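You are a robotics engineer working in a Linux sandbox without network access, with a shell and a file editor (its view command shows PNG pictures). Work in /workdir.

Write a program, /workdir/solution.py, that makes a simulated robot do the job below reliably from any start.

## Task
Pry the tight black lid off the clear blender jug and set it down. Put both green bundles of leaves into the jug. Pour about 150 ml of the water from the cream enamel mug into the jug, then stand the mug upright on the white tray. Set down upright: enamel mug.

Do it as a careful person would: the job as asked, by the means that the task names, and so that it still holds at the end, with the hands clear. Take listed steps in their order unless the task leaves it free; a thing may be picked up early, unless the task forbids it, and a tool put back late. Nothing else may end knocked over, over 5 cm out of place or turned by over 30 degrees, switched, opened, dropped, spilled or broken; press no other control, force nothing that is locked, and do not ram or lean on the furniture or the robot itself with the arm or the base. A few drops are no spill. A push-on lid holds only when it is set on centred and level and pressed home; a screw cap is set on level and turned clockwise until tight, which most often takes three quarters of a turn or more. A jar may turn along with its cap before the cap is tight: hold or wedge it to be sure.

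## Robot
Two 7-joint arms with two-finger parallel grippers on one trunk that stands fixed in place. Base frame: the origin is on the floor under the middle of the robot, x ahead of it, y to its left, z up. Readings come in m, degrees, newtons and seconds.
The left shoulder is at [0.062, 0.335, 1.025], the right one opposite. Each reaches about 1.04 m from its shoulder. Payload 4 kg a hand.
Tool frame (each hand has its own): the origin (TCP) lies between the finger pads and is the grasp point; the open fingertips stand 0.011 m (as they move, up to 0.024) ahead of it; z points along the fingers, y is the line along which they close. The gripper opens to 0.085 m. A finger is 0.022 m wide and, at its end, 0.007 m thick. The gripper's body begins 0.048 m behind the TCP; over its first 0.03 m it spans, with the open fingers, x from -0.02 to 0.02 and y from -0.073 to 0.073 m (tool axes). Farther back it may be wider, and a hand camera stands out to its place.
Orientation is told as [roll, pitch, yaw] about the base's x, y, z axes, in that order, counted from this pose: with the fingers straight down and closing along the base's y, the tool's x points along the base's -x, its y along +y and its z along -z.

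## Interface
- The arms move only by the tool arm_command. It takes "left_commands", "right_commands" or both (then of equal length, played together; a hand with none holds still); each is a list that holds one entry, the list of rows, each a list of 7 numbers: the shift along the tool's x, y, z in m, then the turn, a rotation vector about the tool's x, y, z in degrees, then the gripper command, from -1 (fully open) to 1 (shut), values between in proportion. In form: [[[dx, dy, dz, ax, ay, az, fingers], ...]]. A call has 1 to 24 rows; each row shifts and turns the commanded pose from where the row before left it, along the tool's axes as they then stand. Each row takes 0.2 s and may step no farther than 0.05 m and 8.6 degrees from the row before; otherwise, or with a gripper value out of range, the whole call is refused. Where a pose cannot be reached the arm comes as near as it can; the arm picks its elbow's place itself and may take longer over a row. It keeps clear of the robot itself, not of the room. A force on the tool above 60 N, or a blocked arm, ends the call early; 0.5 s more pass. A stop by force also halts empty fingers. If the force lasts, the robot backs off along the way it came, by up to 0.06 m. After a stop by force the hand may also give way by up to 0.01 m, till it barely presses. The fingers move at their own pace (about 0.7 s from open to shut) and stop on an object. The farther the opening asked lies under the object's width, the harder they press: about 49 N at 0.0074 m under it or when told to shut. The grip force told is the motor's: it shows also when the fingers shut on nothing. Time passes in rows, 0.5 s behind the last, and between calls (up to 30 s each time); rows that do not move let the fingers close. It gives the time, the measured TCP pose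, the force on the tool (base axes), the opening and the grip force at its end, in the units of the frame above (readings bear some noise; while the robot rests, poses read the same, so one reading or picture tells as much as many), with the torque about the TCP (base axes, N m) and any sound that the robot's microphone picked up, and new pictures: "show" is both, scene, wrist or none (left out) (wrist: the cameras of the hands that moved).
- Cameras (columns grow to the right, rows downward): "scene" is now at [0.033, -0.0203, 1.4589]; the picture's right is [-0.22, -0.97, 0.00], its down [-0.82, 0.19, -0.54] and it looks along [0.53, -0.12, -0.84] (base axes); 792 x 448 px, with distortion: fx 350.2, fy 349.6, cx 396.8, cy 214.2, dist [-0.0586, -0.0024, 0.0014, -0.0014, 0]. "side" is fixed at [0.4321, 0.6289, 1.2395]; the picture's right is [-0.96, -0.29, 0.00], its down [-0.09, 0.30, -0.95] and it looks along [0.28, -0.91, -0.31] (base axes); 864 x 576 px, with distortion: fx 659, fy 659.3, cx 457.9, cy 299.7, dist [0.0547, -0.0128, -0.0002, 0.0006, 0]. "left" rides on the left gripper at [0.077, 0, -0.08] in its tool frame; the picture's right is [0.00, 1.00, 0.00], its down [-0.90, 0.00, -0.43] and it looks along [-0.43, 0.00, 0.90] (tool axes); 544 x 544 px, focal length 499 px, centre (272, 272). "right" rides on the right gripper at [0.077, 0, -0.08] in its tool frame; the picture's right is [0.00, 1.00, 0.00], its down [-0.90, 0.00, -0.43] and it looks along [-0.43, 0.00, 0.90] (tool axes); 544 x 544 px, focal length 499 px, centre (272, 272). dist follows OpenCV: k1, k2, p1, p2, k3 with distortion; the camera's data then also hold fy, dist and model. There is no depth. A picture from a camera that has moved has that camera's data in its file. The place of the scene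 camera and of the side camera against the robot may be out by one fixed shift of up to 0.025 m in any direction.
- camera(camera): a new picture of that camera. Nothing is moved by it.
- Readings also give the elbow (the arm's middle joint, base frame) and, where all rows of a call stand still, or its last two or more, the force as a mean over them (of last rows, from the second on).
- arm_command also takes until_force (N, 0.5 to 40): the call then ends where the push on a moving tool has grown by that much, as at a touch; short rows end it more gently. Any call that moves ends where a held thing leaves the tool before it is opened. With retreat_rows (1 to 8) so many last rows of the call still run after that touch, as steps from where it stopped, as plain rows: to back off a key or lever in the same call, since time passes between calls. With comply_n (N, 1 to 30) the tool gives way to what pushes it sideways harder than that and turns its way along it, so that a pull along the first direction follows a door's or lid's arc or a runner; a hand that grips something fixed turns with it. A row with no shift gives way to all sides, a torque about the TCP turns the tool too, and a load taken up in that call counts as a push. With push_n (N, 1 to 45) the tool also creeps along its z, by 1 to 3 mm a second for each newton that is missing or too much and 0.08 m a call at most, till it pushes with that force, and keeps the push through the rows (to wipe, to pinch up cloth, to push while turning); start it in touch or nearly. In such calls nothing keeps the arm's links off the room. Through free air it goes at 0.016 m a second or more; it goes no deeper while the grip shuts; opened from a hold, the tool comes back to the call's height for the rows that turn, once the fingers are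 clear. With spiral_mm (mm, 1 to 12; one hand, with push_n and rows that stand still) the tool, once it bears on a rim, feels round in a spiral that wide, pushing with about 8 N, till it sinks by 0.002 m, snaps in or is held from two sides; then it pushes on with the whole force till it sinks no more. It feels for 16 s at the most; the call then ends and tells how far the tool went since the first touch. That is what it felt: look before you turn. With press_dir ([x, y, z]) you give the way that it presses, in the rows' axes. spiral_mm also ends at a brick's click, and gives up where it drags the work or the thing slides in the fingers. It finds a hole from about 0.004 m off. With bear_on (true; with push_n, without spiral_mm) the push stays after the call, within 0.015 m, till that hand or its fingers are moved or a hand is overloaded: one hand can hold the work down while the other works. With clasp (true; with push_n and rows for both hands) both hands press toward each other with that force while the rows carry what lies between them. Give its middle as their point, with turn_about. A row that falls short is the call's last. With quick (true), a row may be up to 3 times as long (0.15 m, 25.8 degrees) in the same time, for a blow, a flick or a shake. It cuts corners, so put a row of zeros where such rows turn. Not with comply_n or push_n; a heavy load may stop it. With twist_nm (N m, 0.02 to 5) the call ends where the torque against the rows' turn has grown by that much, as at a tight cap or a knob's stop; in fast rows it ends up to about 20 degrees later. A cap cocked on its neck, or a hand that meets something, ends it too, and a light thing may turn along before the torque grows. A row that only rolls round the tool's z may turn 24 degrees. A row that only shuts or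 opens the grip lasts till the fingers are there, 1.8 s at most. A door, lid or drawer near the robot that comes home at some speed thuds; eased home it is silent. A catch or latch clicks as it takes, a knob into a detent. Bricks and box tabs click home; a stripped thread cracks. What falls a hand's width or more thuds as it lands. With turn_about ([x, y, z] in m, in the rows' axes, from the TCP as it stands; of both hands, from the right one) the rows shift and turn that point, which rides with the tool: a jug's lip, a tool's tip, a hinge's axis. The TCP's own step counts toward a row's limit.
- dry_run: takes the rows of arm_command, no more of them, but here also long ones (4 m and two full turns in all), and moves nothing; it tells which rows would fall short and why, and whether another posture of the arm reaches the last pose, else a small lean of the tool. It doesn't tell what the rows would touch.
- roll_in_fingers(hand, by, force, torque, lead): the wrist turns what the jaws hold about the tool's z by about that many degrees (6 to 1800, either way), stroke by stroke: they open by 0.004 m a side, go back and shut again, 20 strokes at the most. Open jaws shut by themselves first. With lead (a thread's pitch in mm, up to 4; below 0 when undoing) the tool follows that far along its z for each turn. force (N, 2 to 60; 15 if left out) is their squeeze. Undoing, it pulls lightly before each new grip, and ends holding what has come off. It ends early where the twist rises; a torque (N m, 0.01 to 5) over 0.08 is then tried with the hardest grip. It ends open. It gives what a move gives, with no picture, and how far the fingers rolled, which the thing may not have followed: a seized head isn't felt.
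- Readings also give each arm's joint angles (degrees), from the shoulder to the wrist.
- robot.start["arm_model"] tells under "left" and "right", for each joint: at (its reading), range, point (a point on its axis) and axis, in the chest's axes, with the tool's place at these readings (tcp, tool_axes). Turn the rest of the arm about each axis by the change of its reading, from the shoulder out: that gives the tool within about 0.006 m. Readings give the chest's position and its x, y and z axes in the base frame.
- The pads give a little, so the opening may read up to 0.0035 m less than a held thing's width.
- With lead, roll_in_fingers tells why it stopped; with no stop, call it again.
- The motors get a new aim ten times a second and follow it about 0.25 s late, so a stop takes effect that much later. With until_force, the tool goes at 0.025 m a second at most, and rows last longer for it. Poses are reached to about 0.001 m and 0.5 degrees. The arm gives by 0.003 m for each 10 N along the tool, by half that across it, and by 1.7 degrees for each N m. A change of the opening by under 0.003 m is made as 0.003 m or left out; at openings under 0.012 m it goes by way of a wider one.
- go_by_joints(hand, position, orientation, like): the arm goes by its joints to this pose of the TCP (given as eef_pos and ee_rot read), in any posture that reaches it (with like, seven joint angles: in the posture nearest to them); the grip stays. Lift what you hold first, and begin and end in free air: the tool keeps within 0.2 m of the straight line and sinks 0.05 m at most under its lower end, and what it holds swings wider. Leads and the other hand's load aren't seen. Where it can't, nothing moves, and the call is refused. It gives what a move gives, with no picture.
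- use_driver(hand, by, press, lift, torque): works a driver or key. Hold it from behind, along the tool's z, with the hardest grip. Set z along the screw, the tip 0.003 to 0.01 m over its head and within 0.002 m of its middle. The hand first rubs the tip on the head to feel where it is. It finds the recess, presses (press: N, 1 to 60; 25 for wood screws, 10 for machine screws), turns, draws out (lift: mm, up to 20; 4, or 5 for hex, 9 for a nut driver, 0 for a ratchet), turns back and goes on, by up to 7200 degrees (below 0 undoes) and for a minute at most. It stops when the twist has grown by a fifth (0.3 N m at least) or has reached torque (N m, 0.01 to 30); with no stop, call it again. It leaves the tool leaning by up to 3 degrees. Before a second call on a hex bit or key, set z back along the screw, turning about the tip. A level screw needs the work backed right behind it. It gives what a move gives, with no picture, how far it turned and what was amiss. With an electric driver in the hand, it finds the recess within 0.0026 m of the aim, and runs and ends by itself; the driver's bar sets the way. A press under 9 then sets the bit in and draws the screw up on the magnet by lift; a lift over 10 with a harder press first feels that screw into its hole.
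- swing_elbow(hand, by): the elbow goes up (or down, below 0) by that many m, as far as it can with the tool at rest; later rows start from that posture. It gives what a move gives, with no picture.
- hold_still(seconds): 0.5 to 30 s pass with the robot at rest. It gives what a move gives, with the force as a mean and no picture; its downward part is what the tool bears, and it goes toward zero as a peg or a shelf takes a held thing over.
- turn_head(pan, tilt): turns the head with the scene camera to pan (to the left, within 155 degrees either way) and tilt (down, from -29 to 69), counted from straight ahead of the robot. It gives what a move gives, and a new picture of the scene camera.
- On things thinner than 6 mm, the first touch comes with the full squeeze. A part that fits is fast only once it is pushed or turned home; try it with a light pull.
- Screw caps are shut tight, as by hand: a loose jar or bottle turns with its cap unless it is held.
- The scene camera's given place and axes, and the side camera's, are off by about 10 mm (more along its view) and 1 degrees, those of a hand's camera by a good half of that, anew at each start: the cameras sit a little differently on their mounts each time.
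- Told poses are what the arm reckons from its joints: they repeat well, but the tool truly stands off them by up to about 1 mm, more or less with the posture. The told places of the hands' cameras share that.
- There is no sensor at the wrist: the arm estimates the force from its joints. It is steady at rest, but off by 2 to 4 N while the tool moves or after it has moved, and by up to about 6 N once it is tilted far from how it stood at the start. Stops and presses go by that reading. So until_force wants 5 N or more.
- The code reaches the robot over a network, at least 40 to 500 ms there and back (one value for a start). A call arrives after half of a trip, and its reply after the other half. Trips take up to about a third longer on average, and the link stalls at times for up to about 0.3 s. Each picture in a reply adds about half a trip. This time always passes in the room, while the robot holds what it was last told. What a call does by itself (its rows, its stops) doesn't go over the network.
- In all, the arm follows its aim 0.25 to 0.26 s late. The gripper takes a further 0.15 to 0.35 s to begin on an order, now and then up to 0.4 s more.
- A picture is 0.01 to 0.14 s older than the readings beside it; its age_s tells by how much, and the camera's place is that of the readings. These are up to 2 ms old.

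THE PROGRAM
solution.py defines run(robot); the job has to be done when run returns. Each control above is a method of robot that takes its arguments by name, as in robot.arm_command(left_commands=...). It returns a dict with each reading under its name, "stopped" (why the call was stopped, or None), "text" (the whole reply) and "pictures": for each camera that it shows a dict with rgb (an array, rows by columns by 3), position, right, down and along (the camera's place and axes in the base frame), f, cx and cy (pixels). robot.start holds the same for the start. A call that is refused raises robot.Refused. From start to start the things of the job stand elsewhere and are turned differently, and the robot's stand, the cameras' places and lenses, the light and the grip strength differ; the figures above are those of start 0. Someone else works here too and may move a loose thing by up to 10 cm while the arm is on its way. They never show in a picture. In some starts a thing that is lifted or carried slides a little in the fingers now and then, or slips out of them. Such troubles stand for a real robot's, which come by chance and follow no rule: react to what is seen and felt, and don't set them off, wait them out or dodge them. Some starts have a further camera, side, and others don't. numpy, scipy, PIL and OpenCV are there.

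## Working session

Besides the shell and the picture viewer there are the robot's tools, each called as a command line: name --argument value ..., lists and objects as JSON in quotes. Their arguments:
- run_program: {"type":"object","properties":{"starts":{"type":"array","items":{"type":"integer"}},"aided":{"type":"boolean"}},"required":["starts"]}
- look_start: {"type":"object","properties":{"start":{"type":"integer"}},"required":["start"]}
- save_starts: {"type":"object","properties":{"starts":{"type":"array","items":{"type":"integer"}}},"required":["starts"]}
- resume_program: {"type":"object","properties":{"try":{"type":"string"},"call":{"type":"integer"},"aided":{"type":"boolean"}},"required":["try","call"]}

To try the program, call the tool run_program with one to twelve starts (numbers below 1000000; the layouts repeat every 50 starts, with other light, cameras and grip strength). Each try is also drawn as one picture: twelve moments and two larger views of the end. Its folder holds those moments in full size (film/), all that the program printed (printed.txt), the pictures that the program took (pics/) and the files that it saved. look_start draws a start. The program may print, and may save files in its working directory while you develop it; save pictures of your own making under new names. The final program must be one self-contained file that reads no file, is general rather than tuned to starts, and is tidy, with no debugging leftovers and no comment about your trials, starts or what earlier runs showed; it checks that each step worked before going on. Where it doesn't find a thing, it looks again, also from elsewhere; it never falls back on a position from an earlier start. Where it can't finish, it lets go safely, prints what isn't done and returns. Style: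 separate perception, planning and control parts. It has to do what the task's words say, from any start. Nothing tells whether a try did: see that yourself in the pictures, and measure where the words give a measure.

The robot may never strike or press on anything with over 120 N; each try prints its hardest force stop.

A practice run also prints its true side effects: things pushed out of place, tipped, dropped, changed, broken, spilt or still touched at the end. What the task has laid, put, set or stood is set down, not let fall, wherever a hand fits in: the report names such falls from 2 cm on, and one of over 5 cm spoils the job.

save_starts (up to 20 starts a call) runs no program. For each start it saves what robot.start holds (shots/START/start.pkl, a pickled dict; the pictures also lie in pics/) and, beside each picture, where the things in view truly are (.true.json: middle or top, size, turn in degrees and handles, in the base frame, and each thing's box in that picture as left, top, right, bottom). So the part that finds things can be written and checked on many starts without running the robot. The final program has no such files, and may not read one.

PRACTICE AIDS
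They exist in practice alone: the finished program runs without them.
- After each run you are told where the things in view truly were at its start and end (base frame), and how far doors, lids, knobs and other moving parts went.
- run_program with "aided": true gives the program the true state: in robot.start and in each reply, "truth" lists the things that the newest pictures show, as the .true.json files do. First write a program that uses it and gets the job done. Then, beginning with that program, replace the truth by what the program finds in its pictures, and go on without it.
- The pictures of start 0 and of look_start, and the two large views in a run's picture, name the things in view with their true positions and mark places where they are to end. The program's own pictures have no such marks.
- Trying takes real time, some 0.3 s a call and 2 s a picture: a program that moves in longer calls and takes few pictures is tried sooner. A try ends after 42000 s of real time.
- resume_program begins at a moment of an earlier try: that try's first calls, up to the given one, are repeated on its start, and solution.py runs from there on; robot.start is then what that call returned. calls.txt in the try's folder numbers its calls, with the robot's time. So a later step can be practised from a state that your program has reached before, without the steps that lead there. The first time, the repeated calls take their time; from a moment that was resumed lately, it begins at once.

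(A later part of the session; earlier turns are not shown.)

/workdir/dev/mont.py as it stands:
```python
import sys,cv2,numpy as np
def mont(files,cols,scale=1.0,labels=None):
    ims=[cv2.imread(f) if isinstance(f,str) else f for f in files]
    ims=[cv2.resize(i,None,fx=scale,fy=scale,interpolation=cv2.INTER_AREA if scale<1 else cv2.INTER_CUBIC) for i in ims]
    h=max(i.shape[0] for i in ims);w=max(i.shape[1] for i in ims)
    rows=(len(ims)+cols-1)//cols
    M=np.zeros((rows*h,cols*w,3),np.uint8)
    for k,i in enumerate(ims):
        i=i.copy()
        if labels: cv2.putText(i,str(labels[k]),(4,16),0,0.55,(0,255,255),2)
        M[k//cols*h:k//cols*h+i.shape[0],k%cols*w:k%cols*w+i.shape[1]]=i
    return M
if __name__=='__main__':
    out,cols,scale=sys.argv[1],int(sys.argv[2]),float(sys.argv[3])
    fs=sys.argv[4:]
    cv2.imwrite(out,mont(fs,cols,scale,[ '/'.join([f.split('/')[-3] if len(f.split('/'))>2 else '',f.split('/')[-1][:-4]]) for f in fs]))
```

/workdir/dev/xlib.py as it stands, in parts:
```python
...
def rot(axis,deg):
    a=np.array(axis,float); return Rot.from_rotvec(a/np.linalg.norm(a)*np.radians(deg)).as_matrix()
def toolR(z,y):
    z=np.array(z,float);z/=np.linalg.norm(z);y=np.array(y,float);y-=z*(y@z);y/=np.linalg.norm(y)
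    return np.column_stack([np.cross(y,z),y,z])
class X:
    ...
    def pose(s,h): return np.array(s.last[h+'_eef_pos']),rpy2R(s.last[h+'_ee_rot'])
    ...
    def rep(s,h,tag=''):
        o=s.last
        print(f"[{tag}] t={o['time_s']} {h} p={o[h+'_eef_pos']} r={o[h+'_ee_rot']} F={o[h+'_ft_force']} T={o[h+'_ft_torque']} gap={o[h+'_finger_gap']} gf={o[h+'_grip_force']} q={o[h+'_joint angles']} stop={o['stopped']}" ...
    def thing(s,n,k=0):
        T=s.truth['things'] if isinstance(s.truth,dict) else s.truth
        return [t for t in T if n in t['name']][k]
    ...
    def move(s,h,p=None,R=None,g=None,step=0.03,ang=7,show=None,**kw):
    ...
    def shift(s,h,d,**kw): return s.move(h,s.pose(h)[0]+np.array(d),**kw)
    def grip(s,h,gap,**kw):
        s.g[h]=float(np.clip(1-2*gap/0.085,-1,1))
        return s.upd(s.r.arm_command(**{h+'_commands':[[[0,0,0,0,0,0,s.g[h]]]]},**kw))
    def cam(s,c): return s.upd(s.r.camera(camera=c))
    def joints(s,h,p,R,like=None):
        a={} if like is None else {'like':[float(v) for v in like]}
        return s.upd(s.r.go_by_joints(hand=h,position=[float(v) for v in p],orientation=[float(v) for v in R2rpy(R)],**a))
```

View /workdir/runs/003_start1/film.png

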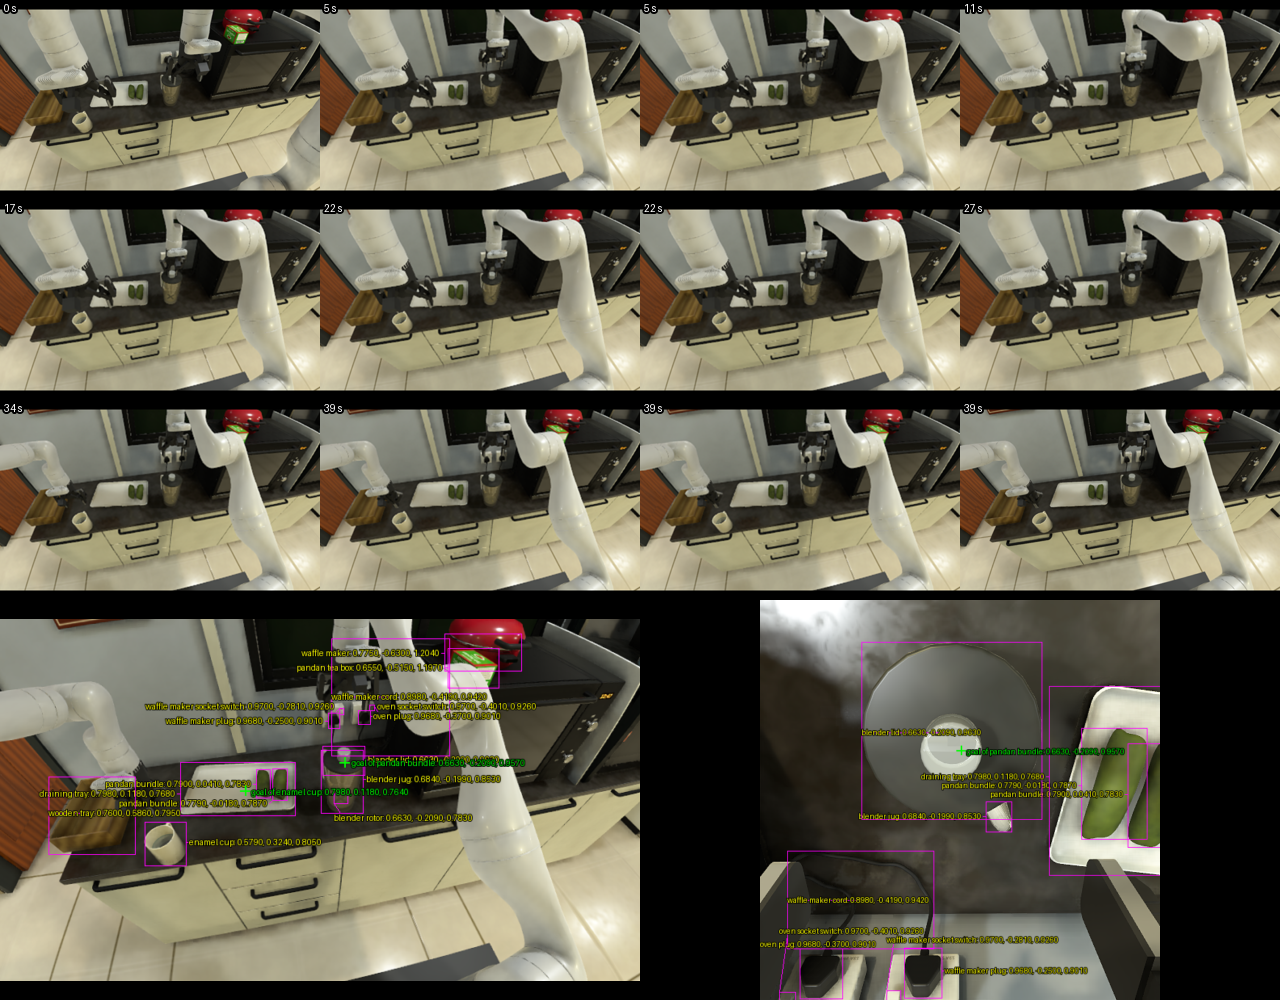

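```bash
cd /workdir; P=runs/003_start1/pics; python3 dev/mont.py dev/m1.jpg 3 1 $P/001_right.png $P/003_right.png $P/005_right.png $P/009_right.png $P/034_left.png $P/035_left.png $P/038_left.png $P/040_left.png $P/041_left.png;  python3 dev/mont.py dev/m2.jpg 2 1.1 $P/006_side.png $P/021_side.png $P/037_side.png $P/043_side.png
```

```text
(no output)
```

View /workdir/dev/m1.jpg

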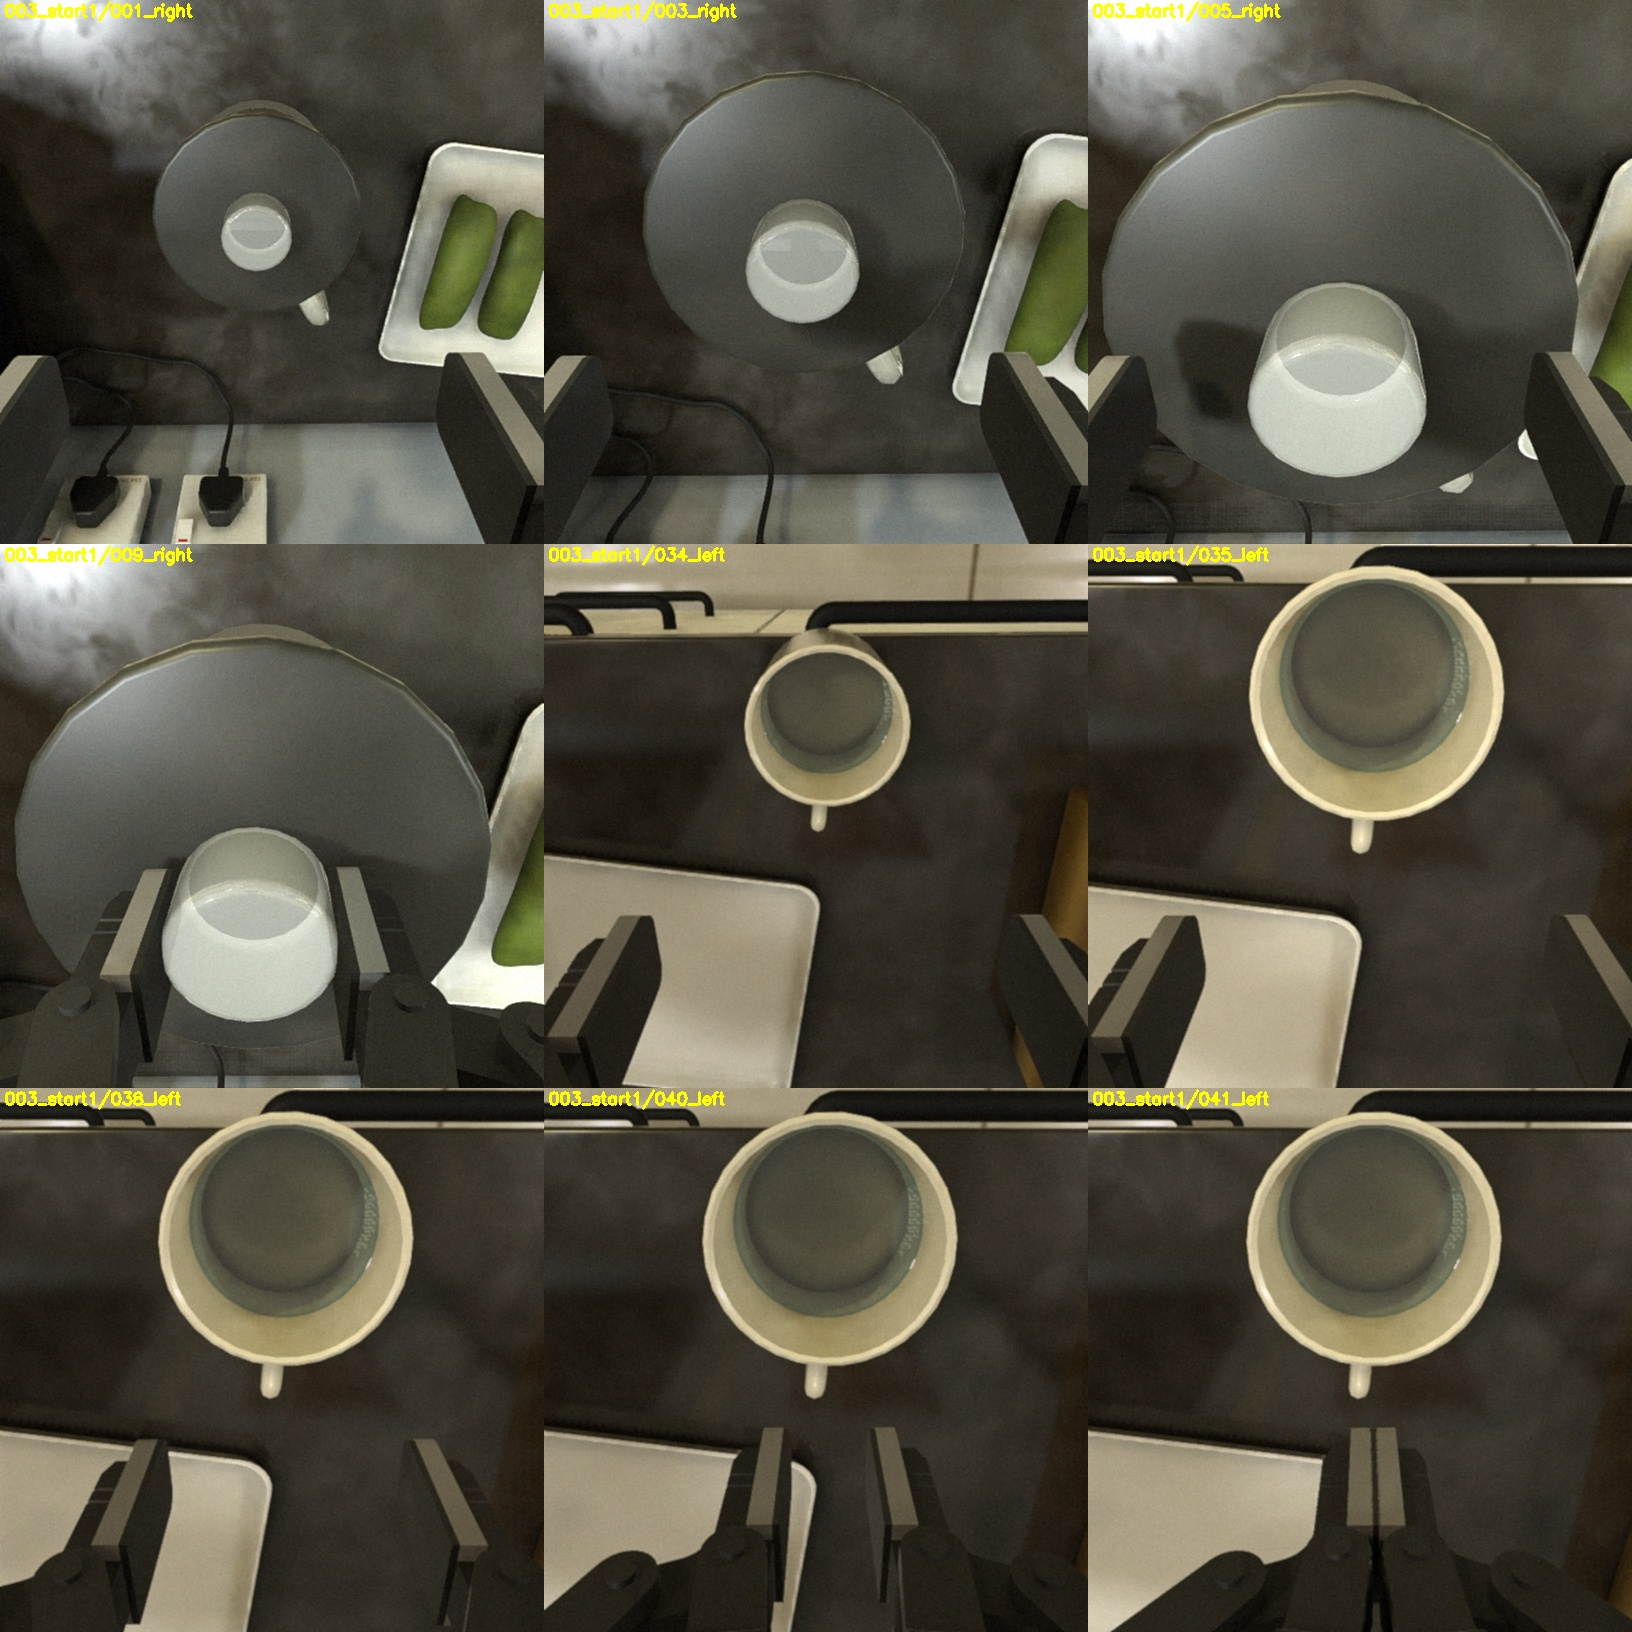

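View /workdir/dev/m2.jpg

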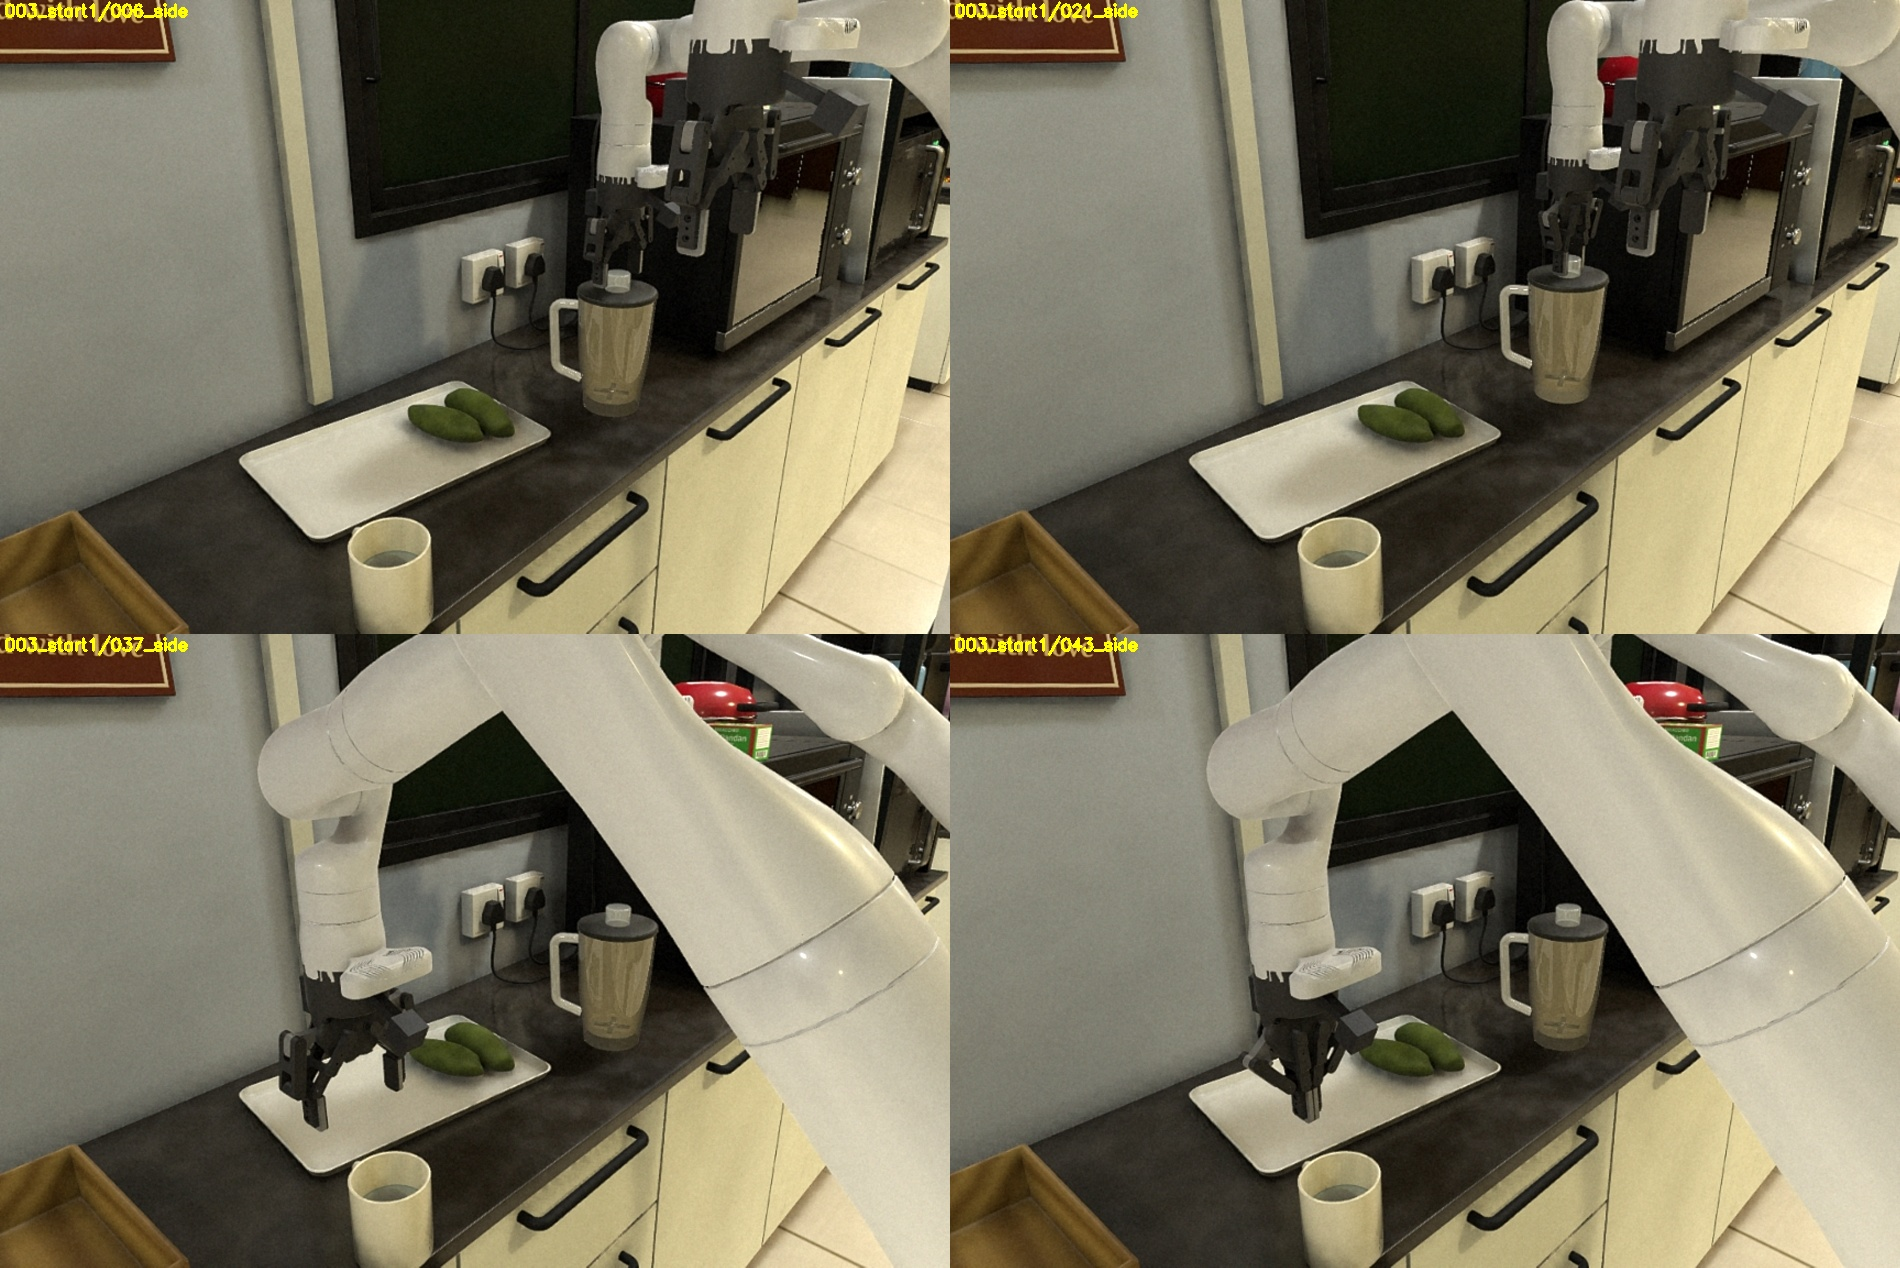

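```bash
cd /workdir; cat > dev/e2.py <<'E'
def dirv(az,el):
    a,e=np.radians([az,el]);return np.array([np.cos(a)*np.cos(e),np.sin(a)*np.cos(e),-np.sin(e)])
def hz(az,el):
    return toolR(dirv(az,el),dirv(az-90,0))
def run(robot):
    x=X(robot)
    lid=np.array(x.thing('lid')['centre']); yaw=x.thing('jug')['yaw']
    out=dirv(yaw,0)
    hp=np.array([lid[0],lid[1],0.85])+out*0.094
    RL=hz(-75,20)
    x.joints('left',hp-RL[:,2]*0.15+[0,0,0.15],RL);x.rep('left','pre')
    RR=hz(10,60)
    x.joints('right',[lid[0]-0.06,lid[1],1.1],RR);x.rep('right','pre')
    x.move('left',hp-RL[:,2]*0.08,RL,show='wrist',g=-0.3);x.rep('left','pre2')
    x.move('left',hp,RL,show='wrist',step=0.015);x.rep('left','at')
    x.grip('left',0,show='wrist');x.rep('left','grip')
    x.move('right',[lid[0]-0.02,lid[1],1.03],RR,show='wrist',g=-0.5);x.rep('right','pre')
    x.move('right',[lid[0]-0.006,lid[1]-0.001,0.985],RR,show='wrist',step=0.015);x.rep('right','at')
    x.grip('right',0,show='wrist');x.rep('right','grip')
    x.cam('side')
    print(x.thing('lid'),x.thing('jug'))
    for i in range(22):
        o=x.shift('right',[0,0,0.002]);x.rep('right','lift');x.rep('left','lift')
        print('   ',[(k,v) for k,v in o.items() if 'sound' in k or 'hear' in k], x.thing('lid')['centre'],x.thing('lid')['tilt'],x.thing('jug')['centre'],x.thing('jug')['tilt'])
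    o=x.cam('side');x.cam('left');x.cam('right')
    print(x.last['text'])
    print(x.thing('lid'),x.thing('jug'))
E
cat dev/xlib.py dev/e2.py > solution.py
```

```text
(no output)
```

run_program --starts '[9]' --aided true

```text
start 9: the program ran to its end; ended at 44 s after 34 calls; force stops 0; side effects: blender jug/cap is still touched; blender jug is still touched; picture: runs/004_start9/film.png
truly, at the start (base frame, m): blender jug middle [0.635, -0.24, 0.853], turned 61.0 degrees; pandan bundle middle [0.673, 0.232, 0.787], turned -172.0 degrees; pandan bundle middle [0.678, 0.172, 0.783], turned -164.0 degrees; enamel cup middle [0.582, 0.41, 0.805], turned 94.0 degrees; draining tray top [0.691, 0.096, 0.764], turned -172.0 degrees; blender lid middle [0.623, -0.261, 0.963], turned 61.0 degrees; pandan tea box middle [0.655, -0.515, 1.197], turned 0.0 degrees; blender rotor middle [0.623, -0.261, 0.783], turned to 0.0 degrees (shut 0.0, open 360.0)
truly, at the end (base frame, m): blender jug middle [0.634, -0.24, 0.854], turned 60.0 degrees; pandan bundle middle [0.673, 0.232, 0.787], turned -172.0 degrees; pandan bundle middle [0.678, 0.172, 0.783], turned -164.0 degrees; enamel cup middle [0.582, 0.41, 0.805], turned 94.0 degrees; draining tray top [0.691, 0.096, 0.764], turned -172.0 degrees; blender lid middle [0.62, -0.262, 1.007], turned 60.0 degrees; blender rotor middle [0.625, -0.261, 0.784], turned to -0.0 degrees (shut 0.0, open 360.0); draining tray middle [0.691, 0.096, 0.768], turned -172.0 degrees; waffle maker plug middle [0.968, -0.25, 0.901], turned -90.0 degrees; pandan tea box middle [0.655, -0.515, 1.197], turned 0.0 degrees; waffle maker socket switch middle [0.97, -0.281, 0.926], turned to -7.0 degrees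 (shut -7.0, open 7.0); waffle maker cord middle [0.898, -0.419, 0.942]; sideboard top drawer middle [0.694, 0.025, 0.587], slid to 0.0 (shut 0.0, open 0.28); oven plug middle [0.968, -0.37, 0.901], turned -90.0 degrees; oven cord middle [0.94, -0.403, 0.796]; oven socket switch middle [0.97, -0.401, 0.926], turned to 7.0 degrees (shut -7.0, open 7.0)
truly, parts that move: blender rotor turns from 0 (shut) to 360 (open) degrees: 0 at the start, 0 to 0 on the way, -0 at the end; waffle maker socket switch turns from -7 (shut) to 7 (open) degrees: -7 at the start, -7 to -7 on the way, -7 at the end; sideboard top drawer slides from 0 (shut) to 280 (open) mm: 0 at the start, 0 to 0 on the way, 0 at the end; oven socket switch turns from -7 (shut) to 7 (open) degrees: 7 at the start, 7 to 7 on the way, 7 at the end
0.34, 0.49, 0.26] gap=0.015 gf=46.9 q=[-1.2, 78.7, -53.2, 74.3, -64.5, 15.9, 135.3] stop=None
    [] [0.62, -0.262, 1.002] 2 [0.634, -0.24, 0.854] 2
[lift] t=41.8 right p=[0.6169, -0.2618, 1.0238] r=[0.0, 30.2, -169.9] F=[0.7, -0.5, -1.4] T=[-0.2, -0.02, 0.03] gap=0.0377 gf=46.4 q=[17.8, 16.9, 16.0, 99.2, -13.7, 35.1, 15.5] stop=None
[lift] t=41.8 left p=[0.6682, -0.1784, 0.8514] r=[2.2, 70.1, 107.0] F=[-3.2, 1.2, 6.7] T=[0.35, 0.49, 0.26] gap=0.015 gf=46.7 q=[-1.2, 78.7, -53.2, 74.3, -64.5, 15.9, 135.3] stop=None
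    [] [0.62, -0.262, 1.002] 2 [0.634, -0.24, 0.854] 2
[lift] t=42.6 right p=[0.6172, -0.2615, 1.0269] r=[0.0, 30.3, -169.9] F=[0.5, -0.2, -0.7] T=[-0.27, 0.01, 0.03] gap=0.0377 gf=46.7 q=[17.9, 16.8, 16.1, 98.9, -13.5, 35.5, 15.4] stop=None
[lift] t=42.6 left p=[0.6682, -0.1784, 0.8514] r=[2.2, 70.1, 107.0] F=[-3.3, 1.2, 6.7] T=[0.36, 0.5, 0.24] gap=0.015 gf=46.3 q=[-1.2, 78.7, -53.2, 74.3, -64.5, 15.9, 135.3] stop=None
    [] [0.62, -0.262, 1.005] 2 [0.634, -0.24, 0.854] 2
[lift] t=43.5 right p=[0.617, -0.2617, 1.0287] r=[0.0, 30.2, -169.9] F=[0.0, -0.3, -0.6] T=[-0.24, -0.03, 0.02] gap=0.0377 gf=46.5 q=[17.9, 16.6, 16.1, 98.7, -13.4, 35.8, 15.2] stop=None
[lift] t=43.5 left p=[0.6682, -0.1784, 0.8514] r=[2.2, 70.1, 107.0] F=[-3.3, 1.3, 6.9] T=[0.35, 0.53, 0.24] gap=0.015 gf=47.4 q=[-1.2, 78.7, -53.2, 74.3, -64.5, 15.9, 135.3] stop=None
    [] [0.62, -0.262, 1.007] 2 [0.634, -0.24, 0.854] 2
time_s: 43.5
left_eef_pos: [0.6682, -0.1784, 0.8514]
left_ee_rot: [2.2, 70.1, 107.0]
left_ft_force: [-3.3, 1.3, 6.9]
left_ft_torque: [0.35, 0.53, 0.24]
left_finger_gap: 0.015
left_grip_force: 47.4
left_joint angles: [-1.2, 78.7, -53.2, 74.3, -64.5, 15.9, 135.3]
left_elbow: [0.4709, 0.347, 1.1121]
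right_eef_pos: [0.617, -0.2617, 1.0287]
right_ee_rot: [0.0, 30.2, -169.9]
right_ft_force: [0.0, -0.3, -0.6]
right_ft_torque: [-0.24, -0.03, 0.02]
right_finger_gap: 0.0377
right_grip_force: 46.5
right_joint angles: [17.9, 16.6, 16.1, 98.7, -13.4, 35.8, 15.2]
right_elbow: [0.1781, -0.2979, 1.427]
right joints allow a turn about the tool's z of: [230.0, -220.0]
chest position: [0.0001, -0.0, 1.0249]
chest axes: [[1.0, 0.0, 0.0], [0.0, 1.0, 0.0], [0.0, 0.0, 1.0]]
head pan, tilt: [2.2, 41.8]
{'name': 'blender lid', 'centre': [0.62, -0.262, 1.007], 'size': [0.122, 0.122, 0.036], 'yaw': 60.0, 'tilt': 2, 'foot_top_z': [0.987, 1.027]} {'name': 'blender jug', 'centre': [0.634, -0.24, 0.854], 'size': [0.165, 0.112, 0.185], 'yaw': 60.0, 'tilt': 2, 'foot_top_z': [0.759, 0.949]}
```

```bash
cd /workdir; sed 's/ q=.*stop=/ /' runs/004_start9/printed.txt | head -56; P=runs/004_start9/pics; python3 dev/mont.py dev/m1.jpg 4 0.8 $P/00[1-9]*.png $P/0[1-9]*.png
```

```text
[pre] t=4.0 left p=[0.6325, -0.0424, 1.0513] r=[0.1, 70.0, 105.2] F=[-2.5, 1.1, 4.2] T=[0.5, 0.33, 0.14] gap=0.0853 gf=0.1 None
[pre] t=11.9 right p=[0.5634, -0.261, 1.0999] r=[0.3, 30.1, -169.9] F=[0.5, 0.8, -0.2] T=[-0.26, 0.02, -0.01] gap=0.0853 gf=0.0 None
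[pre2] t=13.9 left p=[0.649, -0.1061, 0.8766] r=[-0.1, 70.1, 105.0] F=[-2.9, 2.1, 2.6] T=[0.32, 0.23, 0.26] gap=0.0551 gf=0.1 None
[at] t=15.9 left p=[0.6689, -0.1786, 0.85] r=[0.1, 70.0, 104.9] F=[-3.6, 2.2, 0.7] T=[0.01, 0.16, 0.28] gap=0.0551 gf=0.1 None
[grip] t=17.8 left p=[0.6675, -0.1793, 0.8513] r=[2.5, 70.1, 107.2] F=[-2.0, -0.1, 4.6] T=[0.26, 0.69, 0.04] gap=0.015 gf=46.2 None
[pre] t=19.1 right p=[0.603, -0.2609, 1.0296] r=[-0.3, 29.8, -170.2] F=[1.3, 0.4, -0.6] T=[-0.2, 0.14, 0.03] gap=0.0643 gf=0.1 None
[at] t=20.9 right p=[0.6166, -0.2617, 0.9842] r=[-0.2, 30.2, -170.1] F=[0.2, 0.0, -1.2] T=[-0.16, 0.0, -0.08] gap=0.0643 gf=0.0 None
[grip] t=23.1 right p=[0.6163, -0.261, 0.9858] r=[-0.5, 30.3, -170.0] F=[1.0, 2.5, 0.2] T=[-0.05, 0.21, -0.07] gap=0.0377 gf=46.2 None
{'name': 'blender lid', 'centre': [0.619, -0.262, 0.964], 'size': [0.122, 0.122, 0.036], 'yaw': 60.0, 'tilt': 1, 'foot_top_z': [0.945, 0.984]} {'name': 'blender jug', 'centre': [0.633, -0.241, 0.854], 'size': [0.165, 0.112, 0.185], 'yaw': 60.0, 'tilt': 1, 'foot_top_z': [0.759, 0.948]}
[lift] t=24.2 right p=[0.6161, -0.261, 0.9859] r=[-0.4, 30.4, -170.0] F=[1.5, 2.5, -2.8] T=[-0.04, 0.1, -0.07] gap=0.0377 gf=46.1 None
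[lift] t=24.2 left p=[0.6672, -0.1795, 0.8517] r=[2.6, 69.8, 107.3] F=[-2.8, -0.4, 6.1] T=[0.38, 0.57, 0.2] gap=0.015 gf=46.9 None
    [] [0.619, -0.262, 0.964] 1 [0.633, -0.241, 0.854] 1
[lift] t=25.1 right p=[0.6164, -0.261, 0.9858] r=[-0.4, 30.2, -170.0] F=[0.7, 2.4, -5.7] T=[-0.04, -0.05, -0.09] gap=0.0377 gf=46.1 None
[lift] t=25.1 left p=[0.6673, -0.1795, 0.8516] r=[2.8, 69.8, 107.5] F=[-2.6, -0.4, 5.8] T=[0.26, 0.66, 0.18] gap=0.015 gf=46.6 None
    [] [0.619, -0.262, 0.964] 1 [0.633, -0.241, 0.854] 1
[lift] t=25.9 right p=[0.6168, -0.2613, 0.9868] r=[-0.1, 30.2, -169.7] F=[0.0, 2.1, -9.0] T=[-0.21, 0.01, -0.1] gap=0.0377 gf=46.4 None
[lift] t=25.9 left p=[0.6681, -0.1801, 0.8525] r=[2.0, 70.1, 106.9] F=[-3.0, -1.4, 5.4] T=[0.2, 0.49, 0.46] gap=0.015 gf=47.0 None
    [] [0.619, -0.262, 0.965] 2 [0.634, -0.242, 0.855] 2
[lift] t=26.7 right p=[0.6168, -0.2613, 0.9889] r=[0.0, 30.1, -169.6] F=[0.6, 2.1, -11.5] T=[-0.25, 0.17, -0.03] gap=0.0377 gf=47.1 None
[lift] t=26.7 left p=[0.6682, -0.1804, 0.8545] r=[2.3, 70.2, 107.2] F=[-1.5, -1.4, 8.0] T=[0.2, 0.79, 0.34] gap=0.015 gf=46.8 None
    [] [0.62, -0.262, 0.967] 1 [0.634, -0.242, 0.857] 2
[lift] t=27.6 right p=[0.6174, -0.2608, 0.9907] r=[0.2, 30.0, -169.5] F=[0.5, 1.5, -12.3] T=[-0.36, 0.24, -0.01] gap=0.0377 gf=46.8 None
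[lift] t=27.6 left p=[0.6686, -0.1803, 0.8558] r=[2.7, 70.4, 107.5] F=[-2.6, -1.8, 8.8] T=[0.09, 0.64, 0.35] gap=0.015 gf=47.2 None
    [] [0.62, -0.262, 0.969] 1 [0.634, -0.242, 0.858] 1
[lift] t=29.2 right p=[0.6154, -0.261, 0.9952] r=[0.0, 30.3, -169.9] F=[0.4, -0.6, 0.1] T=[-0.18, 0.09, 0.08] gap=0.0377 gf=46.1 None
[lift] t=29.2 left p=[0.6684, -0.1783, 0.8512] r=[2.0, 70.1, 106.8] F=[-3.0, 1.1, 6.4] T=[0.34, 0.46, 0.29] gap=0.015 gf=46.8 None
    [('heard', 'pop')] [0.618, -0.262, 0.974] 2 [0.634, -0.24, 0.854] 2
[lift] t=30.8 right p=[0.6167, -0.2622, 0.9991] r=[0.0, 30.2, -169.9] F=[0.2, -0.2, -0.3] T=[-0.18, 0.05, 0.05] gap=0.0377 gf=46.7 None
[lift] t=30.8 left p=[0.6684, -0.1783, 0.8513] r=[2.0, 70.1, 106.9] F=[-2.9, 1.0, 6.4] T=[0.33, 0.44, 0.26] gap=0.015 gf=47.2 None
    [] [0.619, -0.263, 0.978] 2 [0.634, -0.24, 0.854] 2
[lift] t=31.7 right p=[0.6166, -0.2621, 1.0009] r=[0.0, 30.2, -169.9] F=[0.4, -1.5, 0.1] T=[-0.03, 0.14, 0.12] gap=0.0377 gf=46.1 None
[lift] t=31.7 left p=[0.6683, -0.1784, 0.8513] r=[2.0, 70.1, 106.9] F=[-3.0, 1.1, 6.5] T=[0.34, 0.45, 0.28] gap=0.015 gf=46.5 None
    [] [0.619, -0.263, 0.979] 2 [0.634, -0.24, 0.854] 2
[lift] t=32.5 right p=[0.6162, -0.262, 1.003] r=[0.0, 30.2, -169.9] F=[0.5, -1.5, -0.2] T=[-0.07, 0.09, 0.14] gap=0.0377 gf=46.2 None
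[lift] t=32.5 left p=[0.6683, -0.1784, 0.8513] r=[2.1, 70.1, 106.9] F=[-3.1, 1.1, 6.4] T=[0.36, 0.46, 0.28] gap=0.015 gf=46.8 None
    [] [0.619, -0.263, 0.981] 2 [0.634, -0.24, 0.854] 2
[lift] t=33.4 right p=[0.6166, -0.2622, 1.0049] r=[0.0, 30.3, -169.9] F=[0.2, -0.4, -0.4] T=[-0.26, 0.05, 0.03] gap=0.0377 gf=47.1 None
[lift] t=33.4 left p=[0.6683, -0.1784, 0.8513] r=[2.1, 70.1, 106.9] F=[-3.2, 1.3, 6.6] T=[0.35, 0.48, 0.26] gap=0.015 gf=46.8 None
    [] [0.619, -0.263, 0.983] 2 [0.634, -0.24, 0.854] 2
[lift] t=34.2 right p=[0.6167, -0.2622, 1.0067] r=[0.0, 30.3, -169.9] F=[-0.5, -0.5, -1.0] T=[-0.2, -0.07, 0.07] gap=0.0377 gf=46.1 None
[lift] t=34.2 left p=[0.6683, -0.1784, 0.8513] r=[2.1, 70.1, 106.9] F=[-3.3, 1.3, 6.5] T=[0.36, 0.48, 0.28] gap=0.015 gf=46.8 None
    [] [0.619, -0.263, 0.985] 2 [0.634, -0.24, 0.854] 2
[lift] t=35.1 right p=[0.6165, -0.2621, 1.0087] r=[0.0, 30.2, -169.9] F=[-0.5, -0.1, -1.5] T=[-0.19, -0.17, 0.09] gap=0.0377 gf=46.6 None
[lift] t=35.1 left p=[0.6683, -0.1784, 0.8513] r=[2.1, 70.1, 106.9] F=[-3.1, 1.2, 6.6] T=[0.35, 0.48, 0.28] gap=0.015 gf=46.6 None
    [] [0.619, -0.263, 0.987] 2 [0.634, -0.24, 0.854] 2
[lift] t=35.9 right p=[0.6165, -0.2621, 1.0107] r=[0.0, 30.2, -169.9] F=[-0.6, 0.8, -0.6] T=[-0.27, -0.08, 0.02] gap=0.0377 gf=46.3 None
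[lift] t=35.9 left p=[0.6683, -0.1784, 0.8513] r=[2.1, 70.1, 106.9] F=[-3.2, 1.3, 6.5] T=[0.35, 0.49, 0.27] gap=0.015 gf=46.4 None
    [] [0.619, -0.263, 0.989] 2 [0.634, -0.24, 0.854] 2
[lift] t=36.7 right p=[0.6167, -0.2619, 1.0128] r=[0.0, 30.2, -169.9] F=[-0.6, -0.3, -1.2] T=[-0.16, -0.15, 0.06] gap=0.0377 gf=46.1 None
[lift] t=36.7 left p=[0.6682, -0.1784, 0.8514] r=[2.1, 70.1, 106.9] F=[-3.2, 1.2, 6.6] T=[0.35, 0.49, 0.26] gap=0.015 gf=47.4 None
    [] [0.619, -0.263, 0.991] 2 [0.634, -0.24, 0.854] 2
[lift] t=37.6 right p=[0.6163, -0.2621, 1.0149] r=[0.0, 30.3, -169.9] F=[-0.8, 0.9, -1.4] T=[-0.27, -0.21, -0.02] gap=0.0377 gf=46.5 None
[lift] t=37.6 left p=[0.6682, -0.1784, 0.8514] r=[2.1, 70.1, 106.9] F=[-3.1, 1.2, 6.7] T=[0.34, 0.48, 0.25] gap=0.015 gf=46.5 None
    [] [0.619, -0.263, 0.993] 2 [0.634, -0.24, 0.854] 2
[lift] t=38.5 right p=[0.6172, -0.2619, 1.0168] r=[0.0, 30.2, -169.9] F=[0.6, -0.5, -2.9] T=[-0.1, -0.14, 0.04] gap=0.0377 gf=47.0 None
[lift] t=38.5 left p=[0.6682, -0.1784, 0.8514] r=[2.2, 70.1, 106.9] F=[-3.3, 1.3, 6.6] T=[0.36, 0.5, 0.25] gap=0.015 gf=46.7 None
```

View /workdir/dev/m1.jpg

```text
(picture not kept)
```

```bash
cd /workdir; cat >> dev/xlib.py <<'E'
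def dirv(az,el):
    a,e=np.radians([az,el]);return np.array([np.cos(a)*np.cos(e),np.sin(a)*np.cos(e),-np.sin(e)])
def hz(az,el):
    return toolR(dirv(az,el),dirv(az-90,0))
E
cat > dev/e3.py <<'E'
def run(robot):
    x=X(robot)
    lid=np.array(x.thing('lid')['centre']); yaw=x.thing('jug')['yaw']
    RR=hz(10,70)
    x.joints('right',[lid[0]-0.06,lid[1],1.1],RR);x.rep('right','pre')
    x.move('right',[lid[0]-0.02,lid[1],1.03],RR,g=-0.5);x.rep('right','pre')
    x.move('right',[lid[0]-0.005,lid[1]-0.001,0.982],RR,step=0.015);x.rep('right','at')
    x.grip('right',0);x.rep('right','grip')
    def st():
        o=x.last
        print('   ',o.get('heard'), x.thing('lid')['centre'],x.thing('lid')['tilt'],x.thing('jug')['centre'],x.thing('jug')['tilt'])
    x.shift('right',[0,0,-0.002]);x.rep('right','press');st()
    for sgn in (1,-1):
      for i in range(12):
        p,R=x.pose('right')
        Q=rot(dirv(10,0),1.0*sgn)
        c=np.array([lid[0],lid[1],0.945])+dirv(10-90,0)*0.02
        x.move('right',c+Q@(p-c),Q@R);x.rep('right','tilt');st()
      x.cam('side')
E
cat dev/xlib.py dev/e3.py > solution.py
```

```text
(no output)
```

run_program --starts '[9]' --aided true

```text
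start 9: the program ran to its end; ended at 34 s after 31 calls; force stops 0; side effects: blender jug/cap is still touched; picture: runs/005_start9/film.png
truly, at the start (base frame, m): blender jug middle [0.635, -0.24, 0.853], turned 61.0 degrees; pandan bundle middle [0.673, 0.232, 0.787], turned -172.0 degrees; pandan bundle middle [0.678, 0.172, 0.783], turned -164.0 degrees; enamel cup middle [0.582, 0.41, 0.805], turned 94.0 degrees; draining tray top [0.691, 0.096, 0.764], turned -172.0 degrees; blender lid middle [0.623, -0.261, 0.963], turned 61.0 degrees; pandan tea box middle [0.655, -0.515, 1.197], turned 0.0 degrees; blender rotor middle [0.623, -0.261, 0.783], turned to 0.0 degrees (shut 0.0, open 360.0)
truly, at the end (base frame, m): blender jug middle [0.634, -0.24, 0.853], turned 62.0 degrees; pandan bundle middle [0.673, 0.232, 0.787], turned -172.0 degrees; pandan bundle middle [0.678, 0.172, 0.783], turned -164.0 degrees; enamel cup middle [0.582, 0.41, 0.805], turned 94.0 degrees; draining tray top [0.691, 0.096, 0.764], turned -172.0 degrees; blender lid middle [0.624, -0.261, 0.964], turned 62.0 degrees; blender rotor middle [0.622, -0.261, 0.783], turned to 0.0 degrees (shut 0.0, open 360.0); waffle maker cord middle [0.898, -0.419, 0.942]; pandan tea box middle [0.655, -0.515, 1.197], turned 0.0 degrees; waffle maker plug middle [0.968, -0.25, 0.901], turned -90.0 degrees; waffle maker socket switch middle [0.97, -0.281, 0.926], turned to -7.0 degrees (shut -7.0, open 7.0); oven plug middle [0.968, -0.37, 0.901], turned -90.0 degrees; oven socket switch middle [0.97, -0.401, 0.926], turned to 7.0 degrees (shut -7.0, open 7.0); oven cord middle [0.94, -0.403, 0.796]; draining tray middle [0.691, 0.096, 0.768], turned -172.0 degrees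; oven door middle [0.608, -0.696, 0.981], turned to 0.0 degrees (shut 0.0, open 88.0)
truly, parts that move: blender rotor turns from 0 (shut) to 360 (open) degrees: 0 at the start, 0 to 0 on the way, 0 at the end; waffle maker socket switch turns from -7 (shut) to 7 (open) degrees: -7 at the start, -7 to -7 on the way, -7 at the end; oven socket switch turns from -7 (shut) to 7 (open) degrees: 7 at the start, 7 to 7 on the way, 7 at the end; oven door turns from 0 (shut) to 88 (open) degrees: 0 at the start, 0 to 0 on the way, 0 at the end
0.626, -0.265, 0.968] 8 [0.633, -0.23, 0.86] 8
[tilt] t=26.1 right p=[0.6206, -0.2669, 0.9852] r=[-9.8, 20.2, -173.6] F=[0.4, 2.5, 4.0] T=[-0.14, -0.19, -0.01] gap=0.0381 gf=46.9 q=[15.0, 25.6, 22.7, 91.1, -30.3, 50.3, 28.9] stop=None
    None [0.625, -0.264, 0.967] 7 [0.632, -0.23, 0.86] 7
[tilt] t=26.9 right p=[0.6204, -0.266, 0.985] r=[-9.0, 20.1, -173.2] F=[-0.5, 2.4, 4.8] T=[0.19, -0.23, -0.02] gap=0.0381 gf=46.9 q=[15.8, 25.6, 23.0, 91.0, -29.4, 50.2, 28.1] stop=None
    None [0.625, -0.264, 0.967] 7 [0.632, -0.23, 0.86] 7
[tilt] t=27.8 right p=[0.6192, -0.2642, 0.9848] r=[-8.2, 20.3, -172.7] F=[0.9, 3.5, 6.6] T=[0.08, 0.19, -0.02] gap=0.0377 gf=46.4 q=[16.7, 25.4, 23.3, 91.5, -28.7, 49.4, 27.6] stop=None
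    None [0.624, -0.262, 0.967] 7 [0.631, -0.229, 0.859] 7
[tilt] t=28.6 right p=[0.6192, -0.2637, 0.9845] r=[-7.2, 20.4, -172.2] F=[0.2, 3.1, 7.0] T=[-0.02, 0.13, -0.02] gap=0.0377 gf=46.3 q=[17.6, 25.3, 23.7, 91.6, -27.7, 48.9, 26.9] stop=None
    None [0.624, -0.262, 0.967] 6 [0.632, -0.23, 0.858] 6
[tilt] t=29.4 right p=[0.6198, -0.2643, 0.984] r=[-5.7, 20.4, -171.9] F=[0.0, 1.2, 5.3] T=[-0.03, 0.14, 0.01] gap=0.0377 gf=46.8 q=[18.9, 25.3, 24.4, 91.6, -26.2, 48.3, 25.5] stop=None
    None [0.624, -0.263, 0.966] 5 [0.633, -0.234, 0.857] 5
[tilt] t=30.3 right p=[0.6199, -0.2633, 0.9833] r=[-4.5, 20.4, -171.4] F=[-0.3, 1.7, 5.7] T=[-0.07, 0.05, 0.02] gap=0.0377 gf=46.4 q=[20.2, 25.3, 25.0, 91.7, -24.8, 47.8, 24.3] stop=None
    None [0.625, -0.262, 0.966] 3 [0.633, -0.235, 0.856] 3
[tilt] t=31.1 right p=[0.6189, -0.2626, 0.9829] r=[-3.7, 20.6, -171.0] F=[-0.5, 1.6, 4.4] T=[0.06, -0.08, -0.04] gap=0.0377 gf=46.4 q=[20.9, 25.1, 25.3, 92.2, -24.1, 47.1, 23.9] stop=None
    None [0.624, -0.262, 0.965] 3 [0.633, -0.236, 0.855] 3
[tilt] t=31.9 right p=[0.6189, -0.2618, 0.9823] r=[-2.6, 20.4, -170.8] F=[-1.2, 2.0, 5.6] T=[0.04, 0.07, -0.06] gap=0.0377 gf=46.9 q=[22.3, 25.3, 26.0, 92.1, -22.8, 46.9, 22.4] stop=None
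    None [0.624, -0.261, 0.965] 2 [0.633, -0.238, 0.854] 2
[tilt] t=32.8 right p=[0.6192, -0.2619, 0.9816] r=[-1.3, 20.6, -170.2] F=[-0.7, 1.0, 3.9] T=[0.02, -0.1, -0.08] gap=0.0377 gf=46.7 q=[23.4, 25.2, 26.6, 92.4, -21.6, 46.1, 21.6] stop=None
    None [0.624, -0.262, 0.964] 1 [0.634, -0.241, 0.853] 1
[tilt] t=33.6 right p=[0.6185, -0.2611, 0.9814] r=[-0.8, 20.6, -170.1] F=[-2.0, 0.3, 4.8] T=[0.34, -0.02, -0.03] gap=0.0377 gf=45.9 q=[24.0, 25.2, 26.9, 92.6, -20.9, 45.8, 20.9] stop=None
    None [0.623, -0.261, 0.964] 0 [0.634, -0.24, 0.853] 0
```

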